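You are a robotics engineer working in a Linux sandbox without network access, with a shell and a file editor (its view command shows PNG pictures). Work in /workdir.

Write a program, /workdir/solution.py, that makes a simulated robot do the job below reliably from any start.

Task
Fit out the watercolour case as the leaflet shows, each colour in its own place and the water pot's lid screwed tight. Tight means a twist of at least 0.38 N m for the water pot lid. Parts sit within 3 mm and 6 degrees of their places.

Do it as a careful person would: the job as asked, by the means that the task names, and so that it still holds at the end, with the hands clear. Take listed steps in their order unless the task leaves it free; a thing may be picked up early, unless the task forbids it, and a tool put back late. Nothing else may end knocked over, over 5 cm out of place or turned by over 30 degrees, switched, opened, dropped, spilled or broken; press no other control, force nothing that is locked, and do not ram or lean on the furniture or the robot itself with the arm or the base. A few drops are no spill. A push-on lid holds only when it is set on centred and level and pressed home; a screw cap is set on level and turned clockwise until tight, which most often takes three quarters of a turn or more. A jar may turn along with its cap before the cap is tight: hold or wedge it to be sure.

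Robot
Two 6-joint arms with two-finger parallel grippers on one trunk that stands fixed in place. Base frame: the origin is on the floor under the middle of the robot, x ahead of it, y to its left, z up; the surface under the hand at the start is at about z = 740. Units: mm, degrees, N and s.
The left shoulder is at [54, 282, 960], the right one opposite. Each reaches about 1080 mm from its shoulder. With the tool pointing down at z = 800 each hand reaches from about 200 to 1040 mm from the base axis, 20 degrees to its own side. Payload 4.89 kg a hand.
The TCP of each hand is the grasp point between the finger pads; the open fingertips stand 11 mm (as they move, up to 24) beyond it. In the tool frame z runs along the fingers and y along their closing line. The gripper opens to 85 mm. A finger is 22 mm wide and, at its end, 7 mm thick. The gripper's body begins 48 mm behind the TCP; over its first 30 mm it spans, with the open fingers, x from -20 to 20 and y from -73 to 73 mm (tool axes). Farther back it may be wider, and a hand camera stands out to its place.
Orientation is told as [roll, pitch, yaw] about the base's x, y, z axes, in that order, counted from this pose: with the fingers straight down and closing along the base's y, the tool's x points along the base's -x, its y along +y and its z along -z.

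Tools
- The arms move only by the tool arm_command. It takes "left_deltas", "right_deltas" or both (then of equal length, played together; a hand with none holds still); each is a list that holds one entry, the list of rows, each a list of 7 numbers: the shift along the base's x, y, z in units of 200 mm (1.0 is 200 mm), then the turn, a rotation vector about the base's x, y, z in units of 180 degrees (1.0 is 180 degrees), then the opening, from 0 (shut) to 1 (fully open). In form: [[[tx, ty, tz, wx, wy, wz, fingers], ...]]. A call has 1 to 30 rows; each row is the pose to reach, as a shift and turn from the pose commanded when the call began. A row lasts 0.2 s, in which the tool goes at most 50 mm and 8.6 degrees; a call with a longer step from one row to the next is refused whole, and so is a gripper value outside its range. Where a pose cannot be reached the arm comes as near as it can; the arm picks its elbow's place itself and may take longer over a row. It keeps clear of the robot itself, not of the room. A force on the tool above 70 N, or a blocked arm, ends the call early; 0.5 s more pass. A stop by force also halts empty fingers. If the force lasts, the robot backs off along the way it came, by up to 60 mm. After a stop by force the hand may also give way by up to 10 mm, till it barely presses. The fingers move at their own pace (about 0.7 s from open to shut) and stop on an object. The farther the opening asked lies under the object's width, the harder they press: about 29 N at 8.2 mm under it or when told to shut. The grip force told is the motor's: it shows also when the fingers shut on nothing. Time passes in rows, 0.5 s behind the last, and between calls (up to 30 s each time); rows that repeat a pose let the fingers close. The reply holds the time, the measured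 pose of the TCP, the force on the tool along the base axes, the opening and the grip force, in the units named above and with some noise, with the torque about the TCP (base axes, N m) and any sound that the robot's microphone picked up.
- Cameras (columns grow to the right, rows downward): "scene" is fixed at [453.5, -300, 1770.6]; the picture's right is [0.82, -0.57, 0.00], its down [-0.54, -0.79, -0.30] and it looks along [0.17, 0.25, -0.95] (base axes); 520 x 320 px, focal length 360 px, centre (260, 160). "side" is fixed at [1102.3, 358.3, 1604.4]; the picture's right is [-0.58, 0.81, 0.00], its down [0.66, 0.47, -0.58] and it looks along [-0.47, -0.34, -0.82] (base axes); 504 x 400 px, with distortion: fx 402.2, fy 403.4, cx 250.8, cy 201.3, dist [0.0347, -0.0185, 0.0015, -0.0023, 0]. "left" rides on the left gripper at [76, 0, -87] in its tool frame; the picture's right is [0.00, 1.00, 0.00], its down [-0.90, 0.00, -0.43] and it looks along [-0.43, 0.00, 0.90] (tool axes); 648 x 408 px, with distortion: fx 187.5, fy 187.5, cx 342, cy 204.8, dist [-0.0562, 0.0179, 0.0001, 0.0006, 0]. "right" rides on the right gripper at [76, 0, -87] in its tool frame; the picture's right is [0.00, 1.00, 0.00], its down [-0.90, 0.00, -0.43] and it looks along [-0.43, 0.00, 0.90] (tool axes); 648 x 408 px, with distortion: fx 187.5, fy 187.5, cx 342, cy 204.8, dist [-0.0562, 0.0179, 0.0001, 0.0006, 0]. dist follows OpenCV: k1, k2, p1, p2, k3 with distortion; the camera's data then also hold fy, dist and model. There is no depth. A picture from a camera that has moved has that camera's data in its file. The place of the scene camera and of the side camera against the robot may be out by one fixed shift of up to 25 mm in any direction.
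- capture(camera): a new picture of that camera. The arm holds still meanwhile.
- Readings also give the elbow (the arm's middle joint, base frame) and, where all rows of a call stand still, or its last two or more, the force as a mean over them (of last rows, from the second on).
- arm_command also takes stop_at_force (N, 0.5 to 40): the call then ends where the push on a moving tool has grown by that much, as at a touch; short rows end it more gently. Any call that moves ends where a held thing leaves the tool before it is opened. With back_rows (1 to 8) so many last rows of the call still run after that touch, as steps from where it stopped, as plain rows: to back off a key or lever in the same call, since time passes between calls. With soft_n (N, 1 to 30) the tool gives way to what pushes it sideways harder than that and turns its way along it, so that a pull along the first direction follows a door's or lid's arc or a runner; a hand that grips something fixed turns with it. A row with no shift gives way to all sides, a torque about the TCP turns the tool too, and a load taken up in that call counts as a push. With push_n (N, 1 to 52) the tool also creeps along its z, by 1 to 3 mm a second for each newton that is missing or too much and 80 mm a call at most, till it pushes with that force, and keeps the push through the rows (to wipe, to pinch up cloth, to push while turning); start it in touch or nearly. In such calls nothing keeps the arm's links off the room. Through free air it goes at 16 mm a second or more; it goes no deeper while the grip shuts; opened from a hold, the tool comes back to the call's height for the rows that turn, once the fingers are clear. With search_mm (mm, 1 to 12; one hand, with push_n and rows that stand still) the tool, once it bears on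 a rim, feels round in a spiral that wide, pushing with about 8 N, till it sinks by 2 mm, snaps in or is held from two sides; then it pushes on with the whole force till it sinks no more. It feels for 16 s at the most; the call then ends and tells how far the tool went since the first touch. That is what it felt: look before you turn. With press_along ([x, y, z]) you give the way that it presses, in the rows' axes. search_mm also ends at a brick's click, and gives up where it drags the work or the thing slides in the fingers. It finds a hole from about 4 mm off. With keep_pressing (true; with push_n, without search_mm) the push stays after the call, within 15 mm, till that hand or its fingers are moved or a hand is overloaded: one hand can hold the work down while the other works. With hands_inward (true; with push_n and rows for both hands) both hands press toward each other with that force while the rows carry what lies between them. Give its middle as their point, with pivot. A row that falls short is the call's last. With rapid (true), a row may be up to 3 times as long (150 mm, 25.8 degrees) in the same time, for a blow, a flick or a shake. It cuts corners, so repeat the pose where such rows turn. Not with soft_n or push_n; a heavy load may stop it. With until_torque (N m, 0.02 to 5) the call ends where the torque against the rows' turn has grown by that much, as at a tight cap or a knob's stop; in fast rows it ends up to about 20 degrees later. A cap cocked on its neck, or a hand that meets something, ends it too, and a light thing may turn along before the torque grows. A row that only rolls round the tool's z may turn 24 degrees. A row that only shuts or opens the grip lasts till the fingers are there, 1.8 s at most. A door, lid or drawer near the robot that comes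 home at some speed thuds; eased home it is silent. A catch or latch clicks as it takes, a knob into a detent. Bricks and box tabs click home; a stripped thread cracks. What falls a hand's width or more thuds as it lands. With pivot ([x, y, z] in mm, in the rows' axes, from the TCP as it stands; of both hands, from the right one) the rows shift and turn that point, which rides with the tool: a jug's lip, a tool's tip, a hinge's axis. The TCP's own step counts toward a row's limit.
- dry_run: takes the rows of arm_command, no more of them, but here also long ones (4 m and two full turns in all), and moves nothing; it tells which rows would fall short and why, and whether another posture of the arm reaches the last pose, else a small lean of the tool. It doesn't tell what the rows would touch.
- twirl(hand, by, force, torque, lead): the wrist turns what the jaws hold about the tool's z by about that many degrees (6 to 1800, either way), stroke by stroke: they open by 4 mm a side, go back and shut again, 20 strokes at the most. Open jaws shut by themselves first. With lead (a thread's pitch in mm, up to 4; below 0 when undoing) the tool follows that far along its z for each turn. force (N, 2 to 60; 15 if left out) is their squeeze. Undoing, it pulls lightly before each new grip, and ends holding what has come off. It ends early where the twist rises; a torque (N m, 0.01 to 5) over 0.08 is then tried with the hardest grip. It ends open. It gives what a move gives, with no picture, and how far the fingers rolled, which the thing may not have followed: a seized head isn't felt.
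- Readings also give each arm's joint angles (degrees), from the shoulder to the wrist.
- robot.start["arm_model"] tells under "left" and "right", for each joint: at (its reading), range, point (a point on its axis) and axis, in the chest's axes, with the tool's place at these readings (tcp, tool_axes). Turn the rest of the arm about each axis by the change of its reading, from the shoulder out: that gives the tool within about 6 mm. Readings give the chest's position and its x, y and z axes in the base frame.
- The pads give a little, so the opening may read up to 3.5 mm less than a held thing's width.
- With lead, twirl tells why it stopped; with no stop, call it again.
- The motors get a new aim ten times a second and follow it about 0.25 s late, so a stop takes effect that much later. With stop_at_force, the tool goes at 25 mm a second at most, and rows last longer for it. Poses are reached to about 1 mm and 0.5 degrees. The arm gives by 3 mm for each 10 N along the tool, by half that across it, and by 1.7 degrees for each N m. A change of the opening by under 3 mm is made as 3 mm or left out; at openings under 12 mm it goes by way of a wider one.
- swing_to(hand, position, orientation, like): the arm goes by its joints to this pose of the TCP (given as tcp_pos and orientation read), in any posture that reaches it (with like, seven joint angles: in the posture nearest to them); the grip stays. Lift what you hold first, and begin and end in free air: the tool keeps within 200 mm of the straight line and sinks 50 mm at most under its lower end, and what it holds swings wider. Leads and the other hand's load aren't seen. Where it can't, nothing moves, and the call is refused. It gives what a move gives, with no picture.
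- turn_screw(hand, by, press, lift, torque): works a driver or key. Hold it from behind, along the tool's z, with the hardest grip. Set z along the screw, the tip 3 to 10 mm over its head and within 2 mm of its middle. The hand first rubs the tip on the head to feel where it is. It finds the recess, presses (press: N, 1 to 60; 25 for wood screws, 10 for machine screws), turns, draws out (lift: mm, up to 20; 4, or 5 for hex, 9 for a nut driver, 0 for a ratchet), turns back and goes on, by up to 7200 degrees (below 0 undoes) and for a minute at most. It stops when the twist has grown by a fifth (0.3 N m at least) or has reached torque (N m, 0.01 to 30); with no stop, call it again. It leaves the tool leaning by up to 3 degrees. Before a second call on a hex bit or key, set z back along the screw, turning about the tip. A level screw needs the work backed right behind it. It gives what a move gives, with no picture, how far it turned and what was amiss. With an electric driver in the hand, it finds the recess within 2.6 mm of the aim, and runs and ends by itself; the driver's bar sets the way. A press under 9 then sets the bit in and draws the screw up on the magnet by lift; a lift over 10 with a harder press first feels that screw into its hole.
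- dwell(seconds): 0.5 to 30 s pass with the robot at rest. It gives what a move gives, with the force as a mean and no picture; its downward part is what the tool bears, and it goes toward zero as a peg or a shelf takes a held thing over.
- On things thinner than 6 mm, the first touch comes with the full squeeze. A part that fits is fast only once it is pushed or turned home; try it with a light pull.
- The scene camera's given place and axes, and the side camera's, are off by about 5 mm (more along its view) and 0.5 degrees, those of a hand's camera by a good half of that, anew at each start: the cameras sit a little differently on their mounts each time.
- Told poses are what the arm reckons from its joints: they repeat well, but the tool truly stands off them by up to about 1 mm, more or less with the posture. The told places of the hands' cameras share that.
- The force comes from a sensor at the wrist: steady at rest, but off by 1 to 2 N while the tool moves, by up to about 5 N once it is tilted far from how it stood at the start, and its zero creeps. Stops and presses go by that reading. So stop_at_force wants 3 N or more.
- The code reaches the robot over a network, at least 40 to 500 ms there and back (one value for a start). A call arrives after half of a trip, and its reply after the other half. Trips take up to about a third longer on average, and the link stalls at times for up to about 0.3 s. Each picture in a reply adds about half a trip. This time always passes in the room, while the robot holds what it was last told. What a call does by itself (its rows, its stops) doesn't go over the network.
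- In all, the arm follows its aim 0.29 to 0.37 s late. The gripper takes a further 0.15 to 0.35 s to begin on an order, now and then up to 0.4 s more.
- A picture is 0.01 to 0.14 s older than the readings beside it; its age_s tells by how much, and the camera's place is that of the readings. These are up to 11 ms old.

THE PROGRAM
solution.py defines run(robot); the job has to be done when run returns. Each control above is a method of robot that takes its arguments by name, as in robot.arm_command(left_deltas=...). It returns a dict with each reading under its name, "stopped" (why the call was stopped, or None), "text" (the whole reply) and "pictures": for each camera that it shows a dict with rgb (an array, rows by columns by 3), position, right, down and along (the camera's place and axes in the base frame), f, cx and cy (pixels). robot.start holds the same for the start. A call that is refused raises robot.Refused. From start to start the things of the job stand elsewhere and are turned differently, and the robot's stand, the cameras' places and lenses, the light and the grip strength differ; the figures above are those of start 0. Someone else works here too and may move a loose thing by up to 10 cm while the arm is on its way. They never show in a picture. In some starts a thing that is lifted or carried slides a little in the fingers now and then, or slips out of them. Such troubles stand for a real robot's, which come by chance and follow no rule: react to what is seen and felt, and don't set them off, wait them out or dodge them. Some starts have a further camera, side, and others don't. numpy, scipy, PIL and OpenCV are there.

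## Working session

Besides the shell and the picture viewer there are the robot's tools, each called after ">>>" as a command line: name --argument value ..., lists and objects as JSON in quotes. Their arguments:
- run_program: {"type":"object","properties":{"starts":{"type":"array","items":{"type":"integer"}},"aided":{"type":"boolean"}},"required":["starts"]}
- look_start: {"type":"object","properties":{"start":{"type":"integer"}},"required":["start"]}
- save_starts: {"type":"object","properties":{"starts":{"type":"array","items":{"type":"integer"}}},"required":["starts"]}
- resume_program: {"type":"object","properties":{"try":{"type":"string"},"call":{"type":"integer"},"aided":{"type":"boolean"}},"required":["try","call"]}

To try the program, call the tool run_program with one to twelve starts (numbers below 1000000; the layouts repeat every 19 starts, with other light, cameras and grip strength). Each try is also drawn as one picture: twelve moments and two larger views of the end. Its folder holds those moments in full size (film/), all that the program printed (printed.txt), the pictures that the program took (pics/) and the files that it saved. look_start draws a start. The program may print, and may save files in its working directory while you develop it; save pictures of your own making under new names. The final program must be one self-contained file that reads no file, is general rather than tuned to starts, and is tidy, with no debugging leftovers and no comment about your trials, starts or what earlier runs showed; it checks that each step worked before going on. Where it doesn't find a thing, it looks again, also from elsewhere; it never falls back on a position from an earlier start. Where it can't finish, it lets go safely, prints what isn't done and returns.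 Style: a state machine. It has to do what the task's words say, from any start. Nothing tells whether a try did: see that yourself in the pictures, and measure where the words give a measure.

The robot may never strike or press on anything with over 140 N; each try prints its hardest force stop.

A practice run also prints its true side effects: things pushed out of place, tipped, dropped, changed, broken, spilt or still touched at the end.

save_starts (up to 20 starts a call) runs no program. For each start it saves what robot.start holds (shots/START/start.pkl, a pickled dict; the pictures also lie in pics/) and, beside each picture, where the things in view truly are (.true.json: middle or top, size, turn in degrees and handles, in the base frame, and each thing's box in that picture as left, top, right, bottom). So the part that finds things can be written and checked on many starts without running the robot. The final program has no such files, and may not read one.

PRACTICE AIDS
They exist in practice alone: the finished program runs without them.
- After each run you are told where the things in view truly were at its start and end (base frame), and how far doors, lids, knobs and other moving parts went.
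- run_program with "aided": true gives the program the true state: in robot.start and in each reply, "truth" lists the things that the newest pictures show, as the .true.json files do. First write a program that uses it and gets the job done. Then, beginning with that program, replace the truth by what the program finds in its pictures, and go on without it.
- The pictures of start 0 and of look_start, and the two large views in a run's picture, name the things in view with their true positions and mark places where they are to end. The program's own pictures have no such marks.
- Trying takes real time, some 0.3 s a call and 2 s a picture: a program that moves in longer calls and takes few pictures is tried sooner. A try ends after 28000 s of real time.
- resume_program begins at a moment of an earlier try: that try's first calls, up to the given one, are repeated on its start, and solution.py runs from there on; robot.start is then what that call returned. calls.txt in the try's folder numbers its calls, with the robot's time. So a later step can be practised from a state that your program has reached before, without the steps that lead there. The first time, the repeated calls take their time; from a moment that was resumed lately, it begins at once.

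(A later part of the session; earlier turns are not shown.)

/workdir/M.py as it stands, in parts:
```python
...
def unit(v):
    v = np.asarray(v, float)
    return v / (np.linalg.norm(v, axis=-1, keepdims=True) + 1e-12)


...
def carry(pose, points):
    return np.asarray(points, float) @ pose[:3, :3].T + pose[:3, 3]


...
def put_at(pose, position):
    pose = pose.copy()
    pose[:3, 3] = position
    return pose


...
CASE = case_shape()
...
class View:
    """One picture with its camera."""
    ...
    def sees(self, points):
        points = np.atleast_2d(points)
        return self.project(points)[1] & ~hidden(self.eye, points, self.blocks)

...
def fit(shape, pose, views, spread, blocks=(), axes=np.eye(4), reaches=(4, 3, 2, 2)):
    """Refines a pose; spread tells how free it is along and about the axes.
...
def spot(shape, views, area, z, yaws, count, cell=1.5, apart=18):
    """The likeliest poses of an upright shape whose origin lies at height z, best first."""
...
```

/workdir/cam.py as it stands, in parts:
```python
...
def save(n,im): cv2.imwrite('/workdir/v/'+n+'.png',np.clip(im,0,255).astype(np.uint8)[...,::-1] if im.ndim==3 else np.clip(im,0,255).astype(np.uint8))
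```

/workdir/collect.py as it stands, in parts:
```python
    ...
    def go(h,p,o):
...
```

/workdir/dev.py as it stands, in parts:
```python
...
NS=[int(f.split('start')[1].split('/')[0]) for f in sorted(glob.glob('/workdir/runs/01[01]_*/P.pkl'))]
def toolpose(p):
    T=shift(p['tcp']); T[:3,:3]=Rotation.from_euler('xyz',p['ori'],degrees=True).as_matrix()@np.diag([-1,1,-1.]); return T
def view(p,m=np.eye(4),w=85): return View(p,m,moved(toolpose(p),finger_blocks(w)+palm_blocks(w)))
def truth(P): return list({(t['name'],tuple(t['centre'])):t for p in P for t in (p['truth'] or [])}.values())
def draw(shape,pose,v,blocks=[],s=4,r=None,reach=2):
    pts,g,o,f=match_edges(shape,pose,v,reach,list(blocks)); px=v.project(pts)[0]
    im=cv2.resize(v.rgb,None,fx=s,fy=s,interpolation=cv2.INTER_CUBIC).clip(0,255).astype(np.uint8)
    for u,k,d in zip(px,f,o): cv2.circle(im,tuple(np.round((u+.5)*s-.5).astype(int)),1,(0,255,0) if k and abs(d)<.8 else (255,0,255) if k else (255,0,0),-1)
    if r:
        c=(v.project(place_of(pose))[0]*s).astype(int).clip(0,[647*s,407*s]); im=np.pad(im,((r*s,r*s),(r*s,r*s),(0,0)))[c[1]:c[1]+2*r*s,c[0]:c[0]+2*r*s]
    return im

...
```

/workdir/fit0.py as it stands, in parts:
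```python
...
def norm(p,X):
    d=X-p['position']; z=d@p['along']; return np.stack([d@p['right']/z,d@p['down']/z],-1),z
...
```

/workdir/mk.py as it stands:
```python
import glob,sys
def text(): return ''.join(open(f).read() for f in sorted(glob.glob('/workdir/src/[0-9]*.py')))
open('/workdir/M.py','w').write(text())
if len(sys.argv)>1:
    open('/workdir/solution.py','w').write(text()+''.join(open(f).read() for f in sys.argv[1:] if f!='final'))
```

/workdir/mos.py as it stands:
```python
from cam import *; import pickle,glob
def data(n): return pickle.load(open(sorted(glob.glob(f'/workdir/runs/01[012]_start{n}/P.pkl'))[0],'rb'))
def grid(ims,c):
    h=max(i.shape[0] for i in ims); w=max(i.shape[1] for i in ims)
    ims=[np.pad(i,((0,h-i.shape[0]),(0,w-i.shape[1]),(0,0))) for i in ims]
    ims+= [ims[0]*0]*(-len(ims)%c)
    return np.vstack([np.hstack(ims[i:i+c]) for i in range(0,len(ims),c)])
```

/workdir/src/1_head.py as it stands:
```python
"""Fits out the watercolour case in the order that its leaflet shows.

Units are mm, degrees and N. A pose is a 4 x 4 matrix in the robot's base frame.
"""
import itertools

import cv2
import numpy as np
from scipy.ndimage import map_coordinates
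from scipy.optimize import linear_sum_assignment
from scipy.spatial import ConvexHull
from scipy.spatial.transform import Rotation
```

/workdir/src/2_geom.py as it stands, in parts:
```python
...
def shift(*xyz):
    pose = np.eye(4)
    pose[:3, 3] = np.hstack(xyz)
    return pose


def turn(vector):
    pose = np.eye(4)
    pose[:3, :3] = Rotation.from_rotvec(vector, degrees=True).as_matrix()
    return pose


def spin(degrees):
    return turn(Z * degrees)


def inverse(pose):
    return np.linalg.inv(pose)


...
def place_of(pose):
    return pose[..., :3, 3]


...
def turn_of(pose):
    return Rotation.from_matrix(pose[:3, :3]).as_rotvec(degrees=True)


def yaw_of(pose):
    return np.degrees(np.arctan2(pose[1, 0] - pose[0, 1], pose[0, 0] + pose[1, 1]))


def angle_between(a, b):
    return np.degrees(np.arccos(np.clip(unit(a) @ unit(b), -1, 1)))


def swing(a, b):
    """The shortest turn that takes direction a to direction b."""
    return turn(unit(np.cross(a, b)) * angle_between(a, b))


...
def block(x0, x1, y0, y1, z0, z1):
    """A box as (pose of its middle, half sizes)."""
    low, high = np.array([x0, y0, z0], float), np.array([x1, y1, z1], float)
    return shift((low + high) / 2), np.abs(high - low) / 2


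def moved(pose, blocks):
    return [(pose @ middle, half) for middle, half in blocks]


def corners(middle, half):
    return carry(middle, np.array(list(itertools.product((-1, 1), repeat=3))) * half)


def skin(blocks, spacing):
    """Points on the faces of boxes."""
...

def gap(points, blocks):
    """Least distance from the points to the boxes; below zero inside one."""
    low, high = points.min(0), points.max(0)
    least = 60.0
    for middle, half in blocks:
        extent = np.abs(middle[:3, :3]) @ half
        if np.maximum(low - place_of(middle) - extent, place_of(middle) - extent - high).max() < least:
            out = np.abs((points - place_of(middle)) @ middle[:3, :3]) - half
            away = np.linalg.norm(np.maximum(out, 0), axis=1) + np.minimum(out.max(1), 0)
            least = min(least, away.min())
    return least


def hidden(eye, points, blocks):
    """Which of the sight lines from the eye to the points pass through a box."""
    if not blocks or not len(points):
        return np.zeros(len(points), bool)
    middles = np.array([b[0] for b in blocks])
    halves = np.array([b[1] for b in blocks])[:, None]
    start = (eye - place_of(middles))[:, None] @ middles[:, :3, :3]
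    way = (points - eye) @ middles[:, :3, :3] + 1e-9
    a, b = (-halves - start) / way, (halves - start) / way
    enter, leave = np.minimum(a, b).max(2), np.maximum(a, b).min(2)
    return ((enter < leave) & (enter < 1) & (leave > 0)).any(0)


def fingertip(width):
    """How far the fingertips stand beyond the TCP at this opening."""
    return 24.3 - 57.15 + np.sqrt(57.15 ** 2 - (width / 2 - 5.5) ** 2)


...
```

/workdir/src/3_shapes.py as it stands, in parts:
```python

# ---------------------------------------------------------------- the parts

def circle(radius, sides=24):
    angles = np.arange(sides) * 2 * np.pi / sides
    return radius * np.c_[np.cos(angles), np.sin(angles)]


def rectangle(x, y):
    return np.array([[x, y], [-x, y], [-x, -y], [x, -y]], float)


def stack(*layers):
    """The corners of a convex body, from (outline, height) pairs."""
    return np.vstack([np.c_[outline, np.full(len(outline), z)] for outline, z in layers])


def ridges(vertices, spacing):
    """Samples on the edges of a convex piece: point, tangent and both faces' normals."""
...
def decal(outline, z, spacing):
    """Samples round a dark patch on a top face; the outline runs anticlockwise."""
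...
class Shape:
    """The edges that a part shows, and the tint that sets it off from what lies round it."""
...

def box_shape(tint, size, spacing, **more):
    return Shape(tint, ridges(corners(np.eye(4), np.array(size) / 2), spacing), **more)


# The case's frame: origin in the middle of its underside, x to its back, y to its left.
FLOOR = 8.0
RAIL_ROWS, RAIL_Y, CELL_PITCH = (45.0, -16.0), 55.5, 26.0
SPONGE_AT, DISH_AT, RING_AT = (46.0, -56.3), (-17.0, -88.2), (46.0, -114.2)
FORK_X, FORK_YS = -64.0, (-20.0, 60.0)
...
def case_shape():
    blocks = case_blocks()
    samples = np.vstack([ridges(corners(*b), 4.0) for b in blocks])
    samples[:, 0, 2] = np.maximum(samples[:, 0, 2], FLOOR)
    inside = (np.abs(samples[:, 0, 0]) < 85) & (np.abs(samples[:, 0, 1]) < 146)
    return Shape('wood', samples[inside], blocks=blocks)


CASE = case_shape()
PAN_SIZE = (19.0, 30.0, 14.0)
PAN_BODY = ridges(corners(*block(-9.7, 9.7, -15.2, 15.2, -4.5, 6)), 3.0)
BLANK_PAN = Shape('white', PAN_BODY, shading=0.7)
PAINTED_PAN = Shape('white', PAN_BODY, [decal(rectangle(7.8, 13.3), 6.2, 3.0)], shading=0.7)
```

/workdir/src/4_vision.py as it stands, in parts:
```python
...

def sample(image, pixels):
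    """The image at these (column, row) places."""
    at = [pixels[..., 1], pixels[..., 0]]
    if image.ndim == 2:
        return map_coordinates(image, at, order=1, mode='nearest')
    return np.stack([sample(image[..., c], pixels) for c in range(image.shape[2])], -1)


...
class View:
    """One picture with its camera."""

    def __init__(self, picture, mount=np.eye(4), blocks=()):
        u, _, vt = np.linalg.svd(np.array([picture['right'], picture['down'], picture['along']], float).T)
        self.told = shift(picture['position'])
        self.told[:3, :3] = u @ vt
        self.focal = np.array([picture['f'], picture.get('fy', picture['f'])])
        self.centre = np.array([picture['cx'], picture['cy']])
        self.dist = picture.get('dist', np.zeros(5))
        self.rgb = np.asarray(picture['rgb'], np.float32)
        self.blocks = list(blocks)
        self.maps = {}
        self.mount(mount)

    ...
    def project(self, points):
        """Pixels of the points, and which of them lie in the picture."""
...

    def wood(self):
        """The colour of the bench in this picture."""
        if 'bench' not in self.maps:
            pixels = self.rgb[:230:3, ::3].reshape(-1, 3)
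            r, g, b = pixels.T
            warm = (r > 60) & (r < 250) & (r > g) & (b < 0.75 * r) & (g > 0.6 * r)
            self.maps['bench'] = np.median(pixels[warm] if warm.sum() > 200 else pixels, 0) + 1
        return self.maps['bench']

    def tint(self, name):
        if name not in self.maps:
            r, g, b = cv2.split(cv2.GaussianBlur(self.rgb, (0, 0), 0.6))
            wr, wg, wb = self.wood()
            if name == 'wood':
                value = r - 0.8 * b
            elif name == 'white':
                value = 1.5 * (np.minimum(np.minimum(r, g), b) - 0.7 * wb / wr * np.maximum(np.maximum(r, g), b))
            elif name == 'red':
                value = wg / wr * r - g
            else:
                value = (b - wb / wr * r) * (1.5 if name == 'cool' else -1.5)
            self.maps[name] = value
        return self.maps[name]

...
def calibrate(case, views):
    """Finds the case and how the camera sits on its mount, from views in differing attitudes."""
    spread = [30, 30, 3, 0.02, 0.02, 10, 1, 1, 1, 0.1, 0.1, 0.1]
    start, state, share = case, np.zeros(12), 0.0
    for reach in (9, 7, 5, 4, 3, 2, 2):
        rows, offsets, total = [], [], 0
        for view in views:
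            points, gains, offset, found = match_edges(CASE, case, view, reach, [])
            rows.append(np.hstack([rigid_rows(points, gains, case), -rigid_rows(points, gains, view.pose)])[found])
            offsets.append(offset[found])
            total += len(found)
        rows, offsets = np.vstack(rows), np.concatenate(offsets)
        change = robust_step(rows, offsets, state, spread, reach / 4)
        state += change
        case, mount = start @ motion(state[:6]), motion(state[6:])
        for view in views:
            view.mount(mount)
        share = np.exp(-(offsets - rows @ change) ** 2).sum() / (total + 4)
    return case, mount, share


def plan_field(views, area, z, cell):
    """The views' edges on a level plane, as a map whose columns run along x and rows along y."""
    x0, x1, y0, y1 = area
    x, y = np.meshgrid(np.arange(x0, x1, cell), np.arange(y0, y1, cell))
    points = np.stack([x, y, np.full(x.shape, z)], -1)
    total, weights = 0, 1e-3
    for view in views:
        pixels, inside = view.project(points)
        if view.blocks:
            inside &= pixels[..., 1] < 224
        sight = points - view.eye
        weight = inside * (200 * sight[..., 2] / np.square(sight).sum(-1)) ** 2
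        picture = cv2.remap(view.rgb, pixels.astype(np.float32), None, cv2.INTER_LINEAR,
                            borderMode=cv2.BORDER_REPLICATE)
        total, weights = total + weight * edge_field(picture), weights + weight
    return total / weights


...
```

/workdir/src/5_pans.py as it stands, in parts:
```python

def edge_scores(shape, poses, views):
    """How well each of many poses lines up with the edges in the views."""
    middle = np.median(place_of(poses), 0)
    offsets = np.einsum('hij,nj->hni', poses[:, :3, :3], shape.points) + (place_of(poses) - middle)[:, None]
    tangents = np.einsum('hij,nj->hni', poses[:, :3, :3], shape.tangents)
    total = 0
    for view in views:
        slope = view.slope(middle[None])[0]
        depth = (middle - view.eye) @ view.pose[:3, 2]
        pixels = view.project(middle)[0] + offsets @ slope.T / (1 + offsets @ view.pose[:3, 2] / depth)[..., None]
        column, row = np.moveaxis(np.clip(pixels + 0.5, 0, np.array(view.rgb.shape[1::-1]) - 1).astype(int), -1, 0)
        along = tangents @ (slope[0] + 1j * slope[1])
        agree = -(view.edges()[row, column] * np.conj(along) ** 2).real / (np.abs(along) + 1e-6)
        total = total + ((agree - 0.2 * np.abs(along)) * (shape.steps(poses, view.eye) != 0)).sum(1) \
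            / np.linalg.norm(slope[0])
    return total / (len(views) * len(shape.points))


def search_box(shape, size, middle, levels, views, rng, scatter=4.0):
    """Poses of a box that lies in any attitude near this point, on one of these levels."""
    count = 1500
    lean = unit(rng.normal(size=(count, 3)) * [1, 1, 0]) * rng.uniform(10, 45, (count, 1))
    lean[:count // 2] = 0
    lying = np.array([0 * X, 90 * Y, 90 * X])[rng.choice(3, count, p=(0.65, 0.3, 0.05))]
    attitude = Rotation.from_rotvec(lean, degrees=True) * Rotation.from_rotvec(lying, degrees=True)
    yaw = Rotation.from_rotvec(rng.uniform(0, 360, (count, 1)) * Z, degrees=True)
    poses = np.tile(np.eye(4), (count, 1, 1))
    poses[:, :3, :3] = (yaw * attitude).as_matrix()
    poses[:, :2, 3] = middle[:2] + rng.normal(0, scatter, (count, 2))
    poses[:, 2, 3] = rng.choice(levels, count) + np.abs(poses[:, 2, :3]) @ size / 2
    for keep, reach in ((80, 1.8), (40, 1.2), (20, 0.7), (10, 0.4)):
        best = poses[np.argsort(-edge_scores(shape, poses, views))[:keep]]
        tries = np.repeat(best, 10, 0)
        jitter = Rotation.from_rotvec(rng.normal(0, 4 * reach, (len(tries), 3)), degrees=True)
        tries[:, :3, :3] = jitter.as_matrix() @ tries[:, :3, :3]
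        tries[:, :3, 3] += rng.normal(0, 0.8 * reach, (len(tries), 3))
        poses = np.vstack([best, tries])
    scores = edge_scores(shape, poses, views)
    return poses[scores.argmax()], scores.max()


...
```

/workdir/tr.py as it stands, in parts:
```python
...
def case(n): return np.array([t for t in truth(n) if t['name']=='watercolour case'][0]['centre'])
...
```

View /workdir/v/a.png

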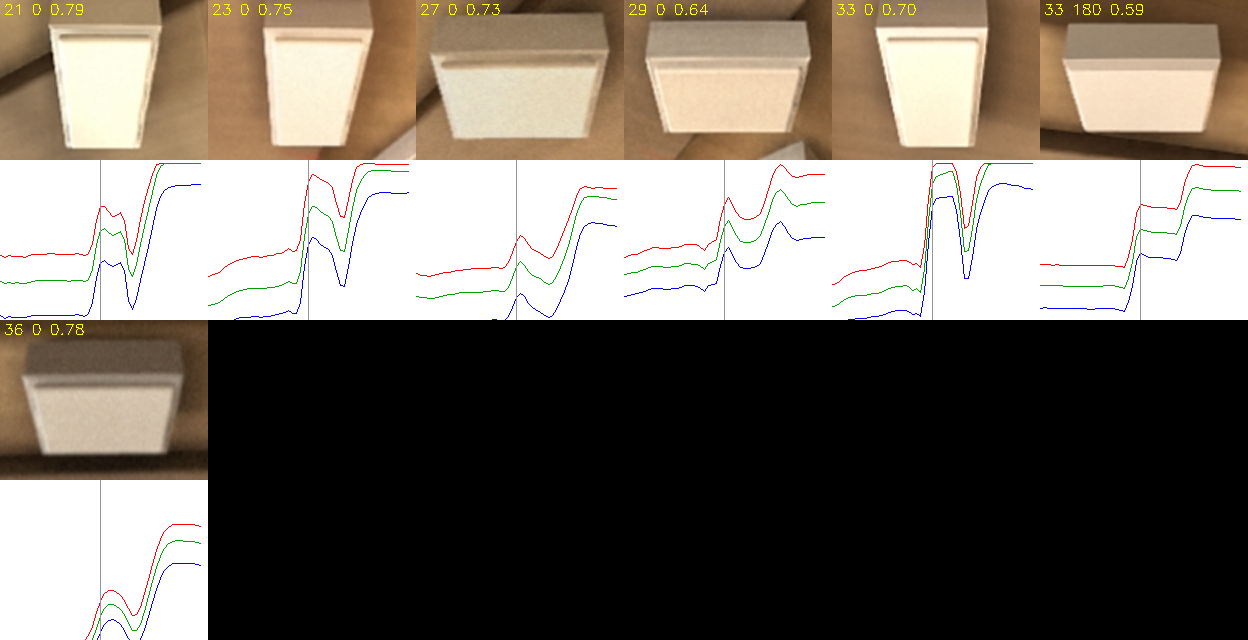

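```bash
cd /workdir
grep -A9 "## sponge" runs/005_start0/printed.txt | cut -c1-150 | tail -6; grep SEAT runs/005_start0/printed.txt; grep -h -o "stopped in row.*" runs/00[5-9]*/printed.txt | cut -c1-220 | sort | uniq | head -12
python - <<'E'
s=open('src/1_head.py').read()
s=s.replace("import itertools\n","import functools\nimport itertools\nfrom collections import namedtuple\n")
open('src/1_head.py','w').write(s)

s=open('src/2_geom.py').read()
old=s[s.index("def gap("):s.index("def hidden(")]
s=s.replace(old,'''class Obstacles:
    """Boxes to keep clear of."""

    def __init__(self, blocks):
        self.middles = np.array([middle for middle, _ in blocks])
        self.halves = np.array([half for _, half in blocks])
        self.extents = np.einsum('nij,nj->ni', np.abs(self.middles[:, :3, :3]), self.halves)

    def gap(self, points, limit):
        """Least distance from the points to the boxes, up to a limit; below zero inside one."""
        points, places = np.atleast_2d(points), place_of(self.middles)
        apart = np.maximum(points.min(0) - places, places - points.max(0)) - self.extents
        near = apart.max(1) < limit
        out = np.abs((points - places[near, None]) @ self.middles[near, :3, :3]) - self.halves[near, None]
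        away = np.linalg.norm(np.maximum(out, 0), axis=2) + np.minimum(out.max(2), 0)
        return away.min(initial=limit)

    def clear(self, points, margin):
        return self.gap(points, margin) >= margin


''')
s=s.replace('''def swing(a, b):''','''def tilt_of(pose):
    return angle_between(pose[:3, 2], Z)


def angle_apart(a, b):
    return np.linalg.norm(turn_of(inverse(a) @ b))


def swing(a, b):''')
old=s[s.index("def fingertip("):]
s=s.replace(old,'''# ---------------------------------------------------------------- the gripper

DOWN = turn(180 * Y)
CAMERA_AT = np.array([76.0, 0.0, -87.0])
FULL_OPENING = 85.0


def fingertip(width):
    """How far the fingertips stand beyond the TCP at this opening."""
    return 24.3 - 57.15 + np.sqrt(57.15 ** 2 - (width / 2 - 5.5) ** 2)


def finger_blocks(width):
    tip, y = fingertip(width), width / 2
    return [block(-11, 11, s * y, s * (y + thickness), tip - back, tip - front)
            for s in (1, -1) for thickness, front, back in ((7, 0, 7), (13.5, 7, 41))]


def palm_blocks(width):
    tip, y, span = fingertip(width), width / 2, 62 + 0.13 * width
    return [block(-19, 19, s * (y + 1), s * (y + 34), tip - 60, tip - 41) for s in (1, -1)] \\
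        + [block(-20, 20, -span, span, -85, -40), block(-38, 38, -42, 42, -150, -72)]


@functools.lru_cache(maxsize=None)
def gripper_points(opening, width):
    """Points on the fingers as they go from an opening to a width, and on the rest of the hand."""
    camera, wrist = block(38, 102, -26, 26, -124, -74), block(-44, 44, -44, 44, -292, -150)
    return (skin(finger_blocks(opening) + finger_blocks(width), 4.0),
            skin(palm_blocks(opening) + [camera, wrist], 16.0))


def heading_of(tool):
    """The tool's yaw, once it is stood upright."""
    return yaw_of(swing(tool[:3, 2], -Z) @ tool @ DOWN)
''')
open('src/2_geom.py','w').write(s)

s=open('src/3_shapes.py').read()
s=s.replace("# ---------------------------------------------------------------- the parts","# ---------------------------------------------------------------- shapes")
old=s[s.index("def box_shape"):s.index("# The case's frame")]
s=s.replace(old,'''def box_edges(size, spacing):
    return ridges(corners(np.eye(4), np.array(size) / 2), spacing)


def round_edges(*profile):
    """The edges of a round body, from (radius, height) pairs."""
    return ridges(stack(*((circle(radius), z) for radius, z in profile)), 4.0)


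# ---------------------------------------------------------------- the kit and its leaflet

''')
s=s[:s.index("CASE = case_shape()")]+'''CASE = case_shape()
CASE_OUTLINE = block(-92, 92, -153, 153, 0, 60)
CASE_FLOOR = block(-92, 92, -153, 153, 0, FLOOR)

# The work station, in the frame of the case as it stands on its mat at first.
MAT_HEIGHT, MAT_THICKNESS = 749.0, 9.0
TABLE = block(-205, 230, -535, 535, -50, -MAT_THICKNESS)
MAT = block(-175, 95, -425, 425, -MAT_THICKNESS, 0)
LEAFLET_STAND = moved(shift(118.5, 0, 1) @ turn(20 * Y), [block(0, 80, -262, 158, -12, 310)])
TUB = block(119, 300, 216, 502, -MAT_THICKNESS, 64)
BRUSH_REST = [block(-154, -133, y - 4, y + 4, 0, 22) for y in (-30, 49)]
FURNITURE = LEAFLET_STAND + [TUB] + BRUSH_REST


class Kind:
    """A sort of part. Its origin is in its middle, z points up and the fingers close along y.

    hues: the range of its blue to red ratio against the bench's, as logarithms.
    depth: how far beyond its middle the fingertips go. offsets: where along x it may be held.
    leans: how far the tool may lean on it while it is seated. turns: the yaws that seat it alike,
    or for a round part the tool's headings. squeeze: how far under its width the jaws are sent.
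    """

    def __init__(self, size, shape, hues, depth, offsets=(0,), leans=15, turns=(0, 180), squeeze=10,
                 is_round=False, body=None):
        self.size, self.shape, self.hues = np.array(size, float), shape, hues
        self.depth, self.offsets, self.leans, self.turns = depth, offsets, leans, turns
        self.squeeze, self.is_round = squeeze, is_round
        half = self.size / 2
        if is_round:
            self.body = [(spin(yaw), half * [1, 0.58, 1]) for yaw in (0, 60, 120)]
        else:
            self.body = [body or (np.eye(4), half)]

    def height(self, poses):
        """How far the middle lies above the lowest point in these attitudes."""
        up = np.abs(poses[..., 2, :3])
        if self.is_round:
            return (np.hypot(up[..., 0], up[..., 1]) * self.size[0] + up[..., 2] * self.size[2]) / 2
        return up @ self.size / 2


PAN_EDGES = ridges(corners(*block(-9.7, 9.7, -15.2, 15.2, -4.5, 6)), 3.0)
PAINTED_PAN = Shape('white', PAN_EDGES, [decal(rectangle(7.8, 13.3), 6.2, 3.0)], shading=0.7)
POT_EDGES = round_edges((19.3, -21), (19.3, 6), (16.8, 21))
HANDLE_EDGES = ridges(stack((circle(2.7, 12), -63), (circle(5, 12), -35), (circle(5, 12), 63))[:, [2, 0, 1]], 4.0)
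ANY_HEADING = (0, 30, -30, 60, -60, 90, -90)

RAIL = Kind((161, 37, 8), Shape('cool', box_edges((161, 37, 8), 4.0)), (0.1, 0.9), 2.0,
            offsets=(0, 20, -20, 40, -40, 55, -55))
PAN = Kind((19, 30, 14), Shape('white', PAN_EDGES, shading=0.7), (-9, 9), 0.5, leans=5)
SPONGE = Kind((40, 26, 20), Shape('yellow', box_edges((40, 26, 20), 3.0)), (-9, -0.03), 3.0, squeeze=5)
DISH = Kind((52, 40, 15), Shape('cool', box_edges((52, 40, 15), 3.0)), (0.1, 0.9), 1.5, offsets=(0, 10, -10))
POT = Kind((38.6, 38.6, 42), Shape('cool', POT_EDGES, [decal(circle(13.8), 21, 4.0)]), (0.1, 0.9), 7.0,
           turns=ANY_HEADING, is_round=True)
LID = Kind((40.6, 40.6, 13), Shape('cool', round_edges((20.3, -6.5), (20.3, 6.5))), (0.55, 9), 3.5,
           leans=0, turns=(90, 70), is_round=True)
SHUT_POT = Kind((40.6, 40.6, 48), Shape('cool', round_edges((19.3, -24), (20.3, 11), (20.3, 24))), (0.55, 9), -15.0,
                leans=0, turns=ANY_HEADING, is_round=True)
BRUSH = Kind((126, 10, 10), Shape('red', HANDLE_EDGES), (-9, 9), 4.0, offsets=(12, 0, 24), turns=(0,),
             body=block(-63, 112, -5, 5, -5, 5))

# The paints in the leaflet's order, each with its colour as a multiple of the mat's.
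PAINTS = {'white': (1.56, 1.86, 2.29), 'yellow': (1.75, 1.69, 0.56), 'orange': (1.76, 1.00, 0.54),
          'red': (1.38, 0.41, 0.48), 'pink': (1.61, 1.05, 1.76), 'purple': (0.87, 0.57, 1.61),
          'blue': (0.41, 0.63, 1.94), 'teal': (0.37, 1.36, 1.70), 'green': (0.53, 1.19, 0.57),
          'beige': (1.49, 1.43, 1.16), 'brown': (0.92, 0.68, 0.60), 'black': (0.40, 0.43, 0.53)}
SHADED_WHITE = (1.5, 1.62, 1.85)

Step = namedtuple('Step', 'name kind seat')


def leaflet():
    """The parts in the order of the leaflet, each with its pose in the case."""
    steps = [Step(f'{row} rail', RAIL, shift(x, RAIL_Y, FLOOR + 4) @ spin(90))
             for row, x in zip(('back', 'front'), RAIL_ROWS)]
    for number, colour in enumerate(PAINTS):
        cell = RAIL_ROWS[number // 6], RAIL_Y + (2.5 - number % 6) * CELL_PITCH
        steps.append(Step(f'{colour} pan', PAN, shift(cell, FLOOR + 10) @ spin(90)))
    return steps + [Step('sponge', SPONGE, shift(SPONGE_AT, FLOOR + 10)),
                    Step('dish', DISH, shift(DISH_AT, FLOOR + 7.5) @ spin(90)),
                    Step('water pot', POT, shift(RING_AT, FLOOR + 21)),
                    Step('lid', LID, shift(RING_AT, FLOOR + 48.5)),
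                    Step('brush', BRUSH, shift(FORK_X, 32.3, 19) @ spin(-90))]


LEAFLET = leaflet()
FIRST_PAN = 2
'''
open('src/3_shapes.py','w').write(s)

s=open('src/4_vision.py').read()
s=s.replace("def __init__(self, picture, mount=np.eye(4), blocks=()):","def __init__(self, picture, mount, blocks, wood):")
s=s.replace("self.blocks = list(blocks)\n","self.blocks, self.wood = blocks, wood\n")
old=s[s.index("    def wood(self):"):s.index("    def tint(")]
s=s.replace(old,'''    def colour(self, points):
        return np.median(sample(self.rgb, self.project(points)[0]), 0)

    def ceiling(self):
        """The level at which each channel clips."""
        if 'ceiling' not in self.maps:
            self.maps['ceiling'] = np.percentile(self.rgb[::2, ::2].reshape(-1, 3), 99.9, axis=0)
        return self.maps['ceiling']

''')
s=s.replace("wr, wg, wb = self.wood()","wr, wg, wb = self.wood")
s=s.replace('''    """One picture with its camera."""''','''    """One picture with its camera, the boxes of the hand in front of it, and the mat's colour."""''')
s=s.replace("spread = [30, 30, 3, 0.02,","spread = [30, 30, 0.3, 0.02,")
s=s.replace('''        if view.blocks:
            inside &= pixels[..., 1] < 224
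''','''        inside &= pixels[..., 1] < FINGER_ROW
''')
s=s.replace("def sample(image","FINGER_ROW = 224\n\n\ndef sample(image")
open('src/4_vision.py','w').write(s)
E
git init -q . 2>/dev/null; sed -n '/^def calibrate/,/^def plan_field/p' src/4_vision.py | head -5
```

```text
right [ 830.7 -260.2  779.8] err [-0.3  0.7 -0.1] [-0.2 -0.   0.2] F [0.2, 0.2, -0.3] T [-0.03, 0.02, 0.01] w 23.0 2.0 None 92.6
right [ 830.7 -260.2  850. ] err [0.1 0.5 0.4] [-0.2 -0.1  0.1] F [0.2, 0.6, -1.1] T [-0.08, 0.02, 0.0] w 23.0 1.6 None 93.8
right [ 811.5 -116.7  850. ] err [-0.8  0.3  0.2] [-0.4 -0.   0.1] F [-0.1, 0.6, -0.4] T [-0.08, -0.01, 0.0] w 23.0 1.7 None 95.5
right [ 811.5 -116.7  801.8] err [0.1 0.8 0.4] [-0.3 -0.   0.1] F [0.4, 0.3, -0.1] T [-0.03, 0.06, 0.02] w 23.0 1.9 None 96.8
right [ 811.5 -116.7  784.8] err [0.1 0.1 1.6] [-0.3 -0.   0.1] F [0.2, 0.3, 2.2] T [-0.05, 0.04, 0.02] w 23.0 2.0 None 101.0
SEAT sponge -1.4057366910006976
SEAT rail -2.701796916182275
SEAT rail -2.201796916182275
SEAT pan -0.5048800016467112
SEAT pan -0.10488000164673394
SEAT sponge -1.4057366910006976
SEAT dish 3.0700533647145676
SEAT pot 3.391163914124604
SEAT lid 10.636233600667993
stopped in row 15 (right hand): the force on the tool changed by as much as was asked; the commanded pose now lies on the row's line, as far along as the tool got 120.6
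stopped in row 15 (right hand): the force on the tool changed by as much as was asked; the commanded pose now lies on the row's line, as far along as the tool got 139.7
stopped in row 17 (left hand): the force on the tool changed by as much as was asked; the commanded pose now lies on the row's line, as far along as the tool got 79.9
stopped in row 3 (left hand): the held thing left the tool; the commanded pose is now the measured one
stopped in row 3 (left hand): the held thing left the tool; the commanded pose is now the measured one 425.7
stopped in row 4 (right hand): the force on the tool passed its limit at 70 N (the readings are from after the stop); the commanded pose is now the measured one 232.3
stopped in row 5 (right hand): the torque grew by the amount asked; the commanded pose is now the measured one
stopped in row 5 (right hand): the torque grew by the amount asked; the commanded pose is now the measured one 265.9
stopped in row 8 (right hand): the force on the tool changed by as much as was asked; the commanded pose now lies on the row's line, as far along as the tool got 156.6
def calibrate(case, views):
    """Finds the case and how the camera sits on its mount, from views in differing attitudes."""
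    spread = [30, 30, 0.3, 0.02, 0.02, 10, 1, 1, 1, 0.1, 0.1, 0.1]
    start, state, share = case, np.zeros(12), 0.0
    for reach in (9, 7, 5, 4, 3, 2, 2):
```

```bash
cd /workdir && python - <<'E'
s=open('src/5_pans.py').read()
edge=s[s.index("def edge_scores"):s.index("def search_box")]
open('src/5_recognise.py','w').write('''

'''+edge+'''def search(kind, middle, levels, views):
    """The pose of a part that lies in any attitude near this point, on one of these levels."""
    rng, count = np.random.default_rng(0), 1500
    lean = unit(rng.normal(size=(count, 3)) * [1, 1, 0]) * rng.uniform(0, 1, (count, 1))
    lean[:count // 2] = 0
    chances = (1, 0, 0) if kind.size[0] > 100 else (0.65, 0.3, 0.05) if kind is PAN else (0.8, 0.05, 0.15)
    lying = np.array([0 * X, 90 * Y, 90 * X])[rng.choice(3, count, p=chances)]
    attitude = Rotation.from_rotvec(rng.uniform(0, 360, (count, 1)) * Z, degrees=True) \\
        * Rotation.from_rotvec(lean * min(45, 1400 / kind.size.max()), degrees=True) \\
        * Rotation.from_rotvec(lying, degrees=True)
    poses = np.tile(np.eye(4), (count, 1, 1))
    poses[:, :3, :3] = attitude.as_matrix()
    poses[:, :2, 3] = middle[:2] + rng.normal(0, 4, (count, 2))
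    poses[:, 2, 3] = rng.choice(levels, count) + kind.height(poses)
    for keep, reach in ((80, 1.8), (40, 1.2), (20, 0.7), (10, 0.4)):
        best = poses[np.argsort(-edge_scores(kind.shape, poses, views))[:keep]]
        tries = np.repeat(best, 10, 0)
        jitter = Rotation.from_rotvec(rng.normal(0, 120 / kind.size.max() * reach, (len(tries), 3)), degrees=True)
        tries[:, :3, :3] = jitter.as_matrix() @ tries[:, :3, :3]
        tries[:, :3, 3] += rng.normal(0, 0.8 * reach, (len(tries), 3))
        poses = np.vstack([best, tries])
    return poses[edge_scores(kind.shape, poses, views).argmax()]


def best_views(views, point, count):
    """The nearest views that show a point and its surroundings."""
    around = point + 18 * np.array([X, -X, Y, -Y])
    return sorted((v for v in views if v.sees(around).all()), key=lambda v: np.linalg.norm(v.eye - point))[:count]


def face_points(kind, pose):
    """Points about the middle of a part's top."""
    return carry(pose, stack((rectangle(*kind.size[:2] / 6), kind.size[2] / 2), ([[0, 0]], kind.size[2] / 2)))


def hue_fits(kind, pose, views):
    """Whether the colour at this pose suits the kind, in at least half of the views."""
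    colours = np.array([view.colour(face_points(kind, pose)) / view.wood for view in views]) + 0.01
    hues = np.log(colours[:, 2] / colours[:, 0])
    return ((kind.hues[0] < hues) & (hues < kind.hues[1])).mean() >= 0.5


def paint_costs(pan, views):
    """How badly each paint explains the pan's top, for any light, glare and clipping; None if unseen."""
    upness = max(0.0, pan[2, 2])
    light, glare = (grid.reshape(-1, 1, 1) for grid in np.meshgrid(np.linspace(-3, 3, 19), np.linspace(0, 1.5, 16) ** 2))
    shade = (0.62 + 0.38 * upness) * np.exp(light * (0.3 - 0.15 * upness))
    paints = np.array([*PAINTS.values(), SHADED_WHITE])
    shown = ((paints * shade) ** 2.2 + glare * np.array([1, 1.3, 1.75]) ** 2.2) ** (1 / 2.2)
    costs = []
    for view in views:
        if unit(view.eye - place_of(pan)) @ pan[:3, 2] > 0.28:
            miss = (np.minimum(shown * view.wood, view.ceiling()) - view.colour(face_points(PAN, pan))) \\
                / (0.06 * view.wood.mean())
            cost = (np.square(miss).sum(2) + light[:, 0] ** 2 + 4 * glare[:, 0]).min(0)
            cost[0] = min(cost[0], cost[-1] + 12 * upness ** 2)
            costs.append(np.log1p(cost[:-1] / 4))
    return np.mean(costs, 0) if costs else None


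def is_coloured(costs):
    return costs is not None and costs.argmin() > 0


def turn_paint_up(pan, like, views):
    """Of the poses in which a pan fills the same box, the one with a colour on top, else the nearest to like."""
    poses = sorted((pan @ turn(180 * axis) for axis in (0 * X, X, Y, Z)), key=lambda p: angle_apart(p, like))
    readings = [(pose, paint_costs(pose, views)) for pose in poses]
    coloured = [(pose, costs) for pose, costs in readings if is_coloured(costs)]
    return min(coloured, key=lambda c: round(c[1].min() - c[1][0], 2)) if coloured else (poses[0], None)


def settle(kind, shape, pose, views, levels, blocks):
    """Fits a part as lying flat and as leaning; flat counts unless leaning explains clearly more."""
    free, free_share = fit(shape, pose, views, [3, 3, 3, 8, 8, 8], blocks, reaches=(5, 3, 2, 2))
    up = free[2, :3]
    axis = np.eye(3)[np.abs(up).argmax()] * np.sign(up[np.abs(up).argmax()])
    if kind.is_round and abs(up[2]) < 0.7:
        axis = up * [1, 1, 0]
    flat = put_at(swing(free[:3, :3] @ axis, Z) @ free, place_of(free))
    flat[2, 3] = min(levels + kind.height(flat), key=lambda z: abs(z - free[2, 3]))
    flat, flat_share = fit(shape, flat, views, [3, 3, 0.01, 0.01, 0.01, 8], blocks, reaches=(3, 2, 2))
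    apart = np.linalg.norm(corners(flat, kind.size / 2) - corners(free, kind.size / 2), axis=1).max()
    lean = np.abs(corners(flat, kind.size / 2) - corners(free, kind.size / 2))[:, 2].ptp() if 0 else 0
    return (free, free_share) if apart > 3.5 and free_share > 1.1 * flat_share else (flat, flat_share)


Sighting = namedtuple('Sighting', 'share pose paint')


def locate(kind, guess, views, levels, blocks):
    """The best account of a part that lies near a guessed pose."""
    sightings = []
    for pose in (guess, search(kind, place_of(guess), levels, views)):
        shape, paint = kind.shape, None
        if kind is PAN:
            pose, paint = turn_paint_up(pose, guess, views)
            shape = PAINTED_PAN if is_coloured(paint) else shape
        pose, share = settle(kind, shape, pose, views, levels, blocks)
        if kind is PAN:
            pose, paint = turn_paint_up(pose, pose, views)
        elif kind is BRUSH:
            pose, share = max((pose, share), settle(kind, shape, pose @ spin(180), views, levels, blocks),
                              key=lambda result: result[1])
        sightings.append(Sighting(share * hue_fits(kind, pose, views), pose, paint))
    return sightings[1] if sightings[1].share > 1.05 * sightings[0].share else sightings[0]


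def rim_shadow(pan, view):
    """How dark the line just inside a blank pan's near rim is: a cake of paint makes one, the underside none."""
    sight = (view.eye - place_of(pan)) @ pan[:3, :3]
    near = np.abs(sight[:2]).argmax()
    outward, along = np.eye(3)[near] * np.sign(sight[near]), np.eye(3)[1 - near]
    half = PAN.size / 2
    points = (half[near] - np.arange(-2, 5, 0.2))[:, None] * outward + 6 * np.sign(sight[2]) * Z \\
        + np.linspace(-0.6, 0.6, 21)[:, None, None] * half[1 - near] * along
    profile = sample(view.rgb, view.project(carry(pan, points))[0]).mean((0, 2))
    banks = np.minimum(np.maximum.accumulate(profile), np.maximum.accumulate(profile[::-1])[::-1])
    return (1 - profile / banks)[10:28].max()
''')
s=open('src/5_recognise.py').read()
s=s.replace("    lean = np.abs(corners(flat, kind.size / 2) - corners(free, kind.size / 2))[:, 2].ptp() if 0 else 0\n","")
open('src/5_recognise.py','w').write(s)
E
rm src/5_pans.py
cat > src/6_scene.py <<'E'


# ---------------------------------------------------------------- what is where

LEAST_SHARE = 0.3


class Part:
    """A part as last seen. A pan's step follows from its colour, so it may change."""

    def __init__(self, step):
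        self.step, self.kind = step, step.kind
        self.pose, self.seated = None, False
        self.paint, self.shadows = None, [None, None]

    def blocks(self):
        return [] if self.pose is None else moved(self.pose, self.kind.body)

    def shape(self):
        return PAINTED_PAN if self.paint is not None else self.kind.shape

    def take(self, sighting):
        self.pose = sighting.pose
        if sighting.paint is not None:
            self.paint = sighting.paint

    def paint_is_underneath(self):
        self.pose = self.pose @ turn(180 * Y)
        self.shadows.reverse()


class Scene:
    """The work station, the case and the parts."""

    def __init__(self, case):
        self.station = self.case = case
        self.parts = [Part(step) for step in LEAFLET]

    def levels(self):
        return self.station[2, 3] + np.array([-MAT_THICKNESS, 0, FLOOR, FLOOR + 3])

    def levels_at(self, point):
        inside = Obstacles(moved(self.case, [CASE_OUTLINE])).gap(point, 1) < 0
        return self.levels()[2:] if inside else self.levels()[:2]

    def of_kind(self, kind):
        return [part for part in self.parts if part.kind is kind]

    def part_blocks(self, but=None):
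        return [b for part in self.parts if part is not but for b in part.blocks()]

    def standing(self, but=None):
        """Everything that stands on the table or the mat."""
        return moved(self.station, FURNITURE) + moved(self.case, CASE.blocks + [CASE_FLOOR]) + self.part_blocks(but)

    def obstacles(self, but=None):
        return Obstacles(moved(self.station, [TABLE, MAT]) + self.standing(but))

    def screens(self, part, point):
        """What may hide the edges of a part near this point."""
        blocks = moved(self.station, [MAT] + LEAFLET_STAND) + moved(self.case, CASE.blocks) \
            + [b for other in self.parts if other is not part and other.kind is not RAIL for b in other.blocks()]
        return [b for b in blocks if Obstacles([b]).clear(point, 2) and not Obstacles([b]).clear(point, 90)]

    def seat(self, part):
        if part.kind is SHUT_POT:
            return self.case @ shift(RING_AT, FLOOR + SHUT_POT.size[2] / 2)
        return self.case @ part.step.seat

    def misfit(self, part, pose):
        """How far a pose is from the part's seat, in mm and degrees."""
        seat = self.seat(part)
        if part.kind.is_round:
            angle = tilt_of(pose)
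        elif part.kind is BRUSH:
            angle = angle_between(pose[:3, 0], seat[:3, 0])
        else:
            angle = min(angle_apart(seat @ spin(yaw), pose) for yaw in part.kind.turns)
        return np.linalg.norm(place_of(pose) - place_of(seat)), angle

    def follow_case(self, views):
        """Updates the case's pose, and that of all that lies in it; tells whether it was seen."""
        blocks = self.part_blocks()
        spread = [5, 5, 0.01, 0.01, 0.01, 3]
        case, share = fit(CASE, self.case, views, spread, blocks)
        if share < 0.4:
            x, y, z = place_of(self.case)
            yaws = yaw_of(self.case) + np.arange(-40, 41, 2)
            for guess, _ in spot(CASE, views, (x - 300, x + 300, y - 350, y + 350), z, yaws, 3, 3, 20):
                near = moved(guess @ inverse(self.case), blocks)
                case, share = max((case, share), fit(CASE, guess, views, spread, near, reaches=(8, 5, 3, 2, 2)),
                                  key=lambda result: result[1])
        if share < LEAST_SHARE:
            return False
        for part in self.parts:
            if part.seated:
                part.pose = case @ inverse(self.case) @ part.pose
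        self.case = case
        return True

    def sight(self, part, guess, views):
        point = place_of(guess)
        return locate(part.kind, guess, views, self.levels_at(point), self.screens(part, point))

    def is_taken(self, pose):
        """Whether something else is known to be at this place; a pan may lie in a rail, though."""
        blocks = moved(self.station, LEAFLET_STAND + [TUB]) \
            + [b for part in self.parts if not (part.kind is RAIL and part.seated) for b in part.blocks()]
        x, y, _ = carry(inverse(self.station), place_of(pose))
        return not Obstacles(blocks).clear(place_of(pose), 5) or x < -210 or abs(y) > 540

    def find(self, kind, views):
        """Gives poses to the parts of a kind that have none, as far as the views show them."""
        missing = [part for part in self.of_kind(kind) if part.pose is None]
        if not missing:
            return
        table = corners(*moved(self.station, [TABLE])[0])
        area = table[:, 0].min() - 40, table[:, 0].max(), table[:, 1].min() - 40, table[:, 1].max() + 40
        yaws = [0] if kind.is_round else np.arange(0, 180, 3 if kind.size[0] > 100 else 12)
        z = self.station[2, 3] + kind.size[2] / 2 + (8 if kind is BRUSH else -3)
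        sightings = []
        for guess, _ in spot(kind.shape, views, area, z, yaws, 150, 1.5 if kind in (PAN, BRUSH) else 2):
            near = [] if self.is_taken(guess) else best_views(views, place_of(guess), 4)
            if len(near) > 1 and hue_fits(kind, guess, near):
                sighting = self.sight(missing[0], guess, near)
                in_case = self.levels_at(place_of(guess))[0] > self.station[2, 3]
                sightings.append((sighting.share - 0.15 * in_case, sighting))
            if len(sightings) >= 8 + 2 * len(missing):
                break
        for _, sighting in sorted(sightings, key=lambda s: -s[0]):
            if missing and sighting.share > LEAST_SHARE and not self.is_taken(sighting.pose):
                missing.pop(0).take(sighting)

    def survey(self, views):
        """Forgets the loose parts that are no longer where they were, and seeks all that are missing."""
        for part in self.parts:
            if part.pose is not None and not part.seated:
                near = best_views(views, place_of(part.pose), 4)
                sighting = self.sight(part, part.pose, near) if len(near) > 1 else None
                if sighting and sighting.share > 0.4:
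                    part.take(sighting)
                else:
                    part.pose = None
            if part.pose is None:
                part.paint, part.shadows = None, [None, None]
        for kind in (RAIL, BRUSH, SHUT_POT, POT, LID, DISH, SPONGE, PAN):
            self.find(kind, views)
        self.deal_colours()

    def deal_colours(self):
        """Gives each loose pan the free place whose colour suits it best, all things considered."""
        pans = [pan for pan in self.of_kind(PAN) if not pan.seated]
        steps = [pan.step for pan in pans]
        blank = np.array([0.0] + [1.0] * (len(PAINTS) - 1))
        costs = np.array([0 * blank if pan.pose is None else blank if pan.paint is None else pan.paint for pan in pans])
        if pans:
            columns = [list(PAINTS).index(step.name.split()[0]) for step in steps]
            for row, column in zip(*linear_sum_assignment(costs[:, columns])):
                pans[row].step = steps[column]
        self.parts.sort(key=lambda part: [step.name for step in LEAFLET].index(part.step.name))
E
python - <<'E'
s=open('/workdir/dev.py').read()
s=s.replace("def view(p,m=np.eye(4),w=85): return View(p,m,moved(toolpose(p),finger_blocks(w)+palm_blocks(w)))","def view(p,m=np.eye(4),w=85,wood=np.array([175,135,97.])): return View(p,m,moved(toolpose(p),finger_blocks(w)+palm_blocks(w)),wood)\ndef matcol(case,V):\n    pts=carry(case,[[x,y,0] for x in range(-160,80,12) for y in [*range(-400,-170,12),*range(180,410,12)]]); return np.median(np.vstack([sample(v.rgb,v.project(pts[v.sees(pts)])[0]) for v in V]),0)")
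open('/workdir/dev.py','w').write(s)
E
cat > t_survey.py <<'E'
from dev import *
import sys
cal=pickle.load(open('cal.pkl','rb')); ims=[]
for n in (NS if len(sys.argv)<2 else eval(sys.argv[1])):
    P=data(n)['P']; T=truth(P); V=[]
    for h in('left','right'):
        case,m=cal[n,h]; W=[view(p,m) for p in P if p['hand']==h and p['tag'] in('survey','cal')]; w=matcol(case,W[:5])
        for v in W: v.wood=w
        V+=W
    t0=time.time(); S=Scene(put_at(case,[*case[:2,3],749.3])); S.survey(V); out='%d %.0fs:'%(n,time.time()-t0)
    for p in S.parts:
        if p.pose is None: out+=' MISSING '+p.step.name; continue
        rel=inverse(case)@p.pose; nm=p.step.name; bad=False
        c=[t for t in T if (nm.split()[0] in t['name'].split() if p.kind is PAN else nm.split()[-1] in t['name'].split()[-1:])]
        if c:
            t=min(c,key=lambda t:np.linalg.norm(t['centre']-place_of(p.pose))); e=np.linalg.norm(t['centre']-place_of(p.pose))
            if e>2.5 or abs(t['tilt']-tilt_of(p.pose))>7: out+=' [%s e%.1f tilt %d/%d%s]'%(nm,e,tilt_of(p.pose),t['tilt'],' blank' if p.kind is PAN and p.paint is None else ''); bad=True
        else:
            if tilt_of(p.pose)>1 and p.kind is not BRUSH or p.kind is BRUSH and (abs(yaw_of(rel)+90)>2 or np.linalg.norm(place_of(rel)-[-143.5,22,15])>2.5): out+=' (%s %s t%d y%d)'%(nm,place_of(rel).round(),tilt_of(p.pose),yaw_of(rel)); bad=True
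        if bad: ims+=[draw(p.shape(),p.pose,v,r=32,s=2) for v in best_views(V,place_of(p.pose),2)]
    print(out,flush=True)
if ims: save('a',grid(ims[:80],10))
E
export OMP_NUM_THREADS=1; timeout 550 python t_survey.py "NS[:6]"
```

```text
1 62s: [front rail e0.6 tilt 11/0] [orange pan e718.3 tilt 14/90] [teal pan e2.2 tilt 0/180 blank] (sponge [ 111. -350.    7.] t25 y152) (brush [-88. -33.  15.] t0 y-90)
14 64s: [front rail e0.4 tilt 10/0] [white pan e176.5 tilt 11/0 blank] [red pan e176.2 tilt 0/180 blank] [pink pan e2.6 tilt 1/0] (sponge [-191.  298.   -6.] t17 y90) [dish e2.8 tilt 8/0] (lid [-120. -211.    5.] t2 y99) (brush [-87.  59.  13.] t0 y90)
17 68s: [back rail e3.2 tilt 11/0] [front rail e9.2 tilt 10/0] [yellow pan e3.1 tilt 1/0] (sponge [  64. -199.    7.] t2 y0) (brush [-88. -83.  16.] t0 y90)
3 65s: [front rail e2.1 tilt 9/0] [beige pan e2.8 tilt 69/56] [brown pan e555.1 tilt 12/25] (sponge [  66. -199.    6.] t2 y0) (brush [-88.  30.  15.] t0 y89)
19 62s: [back rail e2.8 tilt 7/0] [front rail e0.8 tilt 13/0] [dish e3.1 tilt 0/0] (brush [-88. -83.  16.] t0 y89)
21 62s: [back rail e2.6 tilt 0/0] [front rail e2.8 tilt 11/0] [red pan e488.5 tilt 58/56 blank] (sponge [-188.  236.    5.] t13 y-90) (brush [-88.  82.  16.] t0 y-89)
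```

```bash
cd /workdir && export OMP_NUM_THREADS=1; cp v/a.png v/b.png; timeout 550 python -m cProfile -s tottime t_survey.py "[14]" | head -28 | cut -c1-150
```

```text
14 65s: [front rail e0.4 tilt 10/0] [white pan e176.5 tilt 11/0 blank] [red pan e176.2 tilt 0/180 blank] [pink pan e2.6 tilt 1/0] (sponge [-191.  298.
         5174412 function calls (5150595 primitive calls) in 65.748 seconds

   Ordered by: internal time

   ncalls  tottime  percall  cumtime  percall filename:lineno(function)
    41880   31.716    0.001   31.716    0.001 {built-in method numpy._core._multiarray_umath.c_einsum}
      450    8.709    0.019   51.302    0.114 M.py:621(edge_scores)
   260818    4.773    0.000    4.773    0.000 {method 'reduce' of 'numpy.ufunc' objects}
     6860    4.120    0.001   31.438    0.005 M.py:241(steps)
    55027    2.895    0.000    4.124    0.000 M.py:428(project)
      334    2.186    0.007    2.186    0.007 {filter2D}
     1951    1.282    0.001    1.282    0.001 _methods.py:98(_clip)
    29142    1.050    0.000    4.639    0.000 M.py:22(unit)
    49559    0.895    0.000    3.706    0.000 _linalg.py:2623(norm)
     5158    0.738    0.000    4.793    0.001 M.py:482(match_edges)
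      176    0.460    0.003    0.911    0.005 M.py:398(edge_field)
        7    0.412    0.059    3.670    0.524 M.py:578(plan_field)
    12076    0.383    0.000    0.383    0.000 {built-in method scipy.ndimage._nd_image.geometric_transform}
    36061    0.353    0.000    0.353    0.000 {method 'astype' of 'numpy.ndarray' objects}
       90    0.332    0.004   51.686    0.574 M.py:639(search)
    64193    0.315    0.000    0.360    0.000 shape_base.py:380(stack)
     9722    0.299    0.000    0.868    0.000 M.py:140(hidden)
      154    0.213    0.001    0.213    0.001 {remap}
      528    0.203    0.000    0.214    0.000 _function_base_impl.py:994(gradient)
      259    0.190    0.001    0.190    0.001 {GaussianBlur}
     6705    0.171    0.000    0.171    0.000 {method 'argmax' of 'numpy.ndarray' objects}
     6853    0.169    0.000    1.927    0.000 M.py:443(slope)
```

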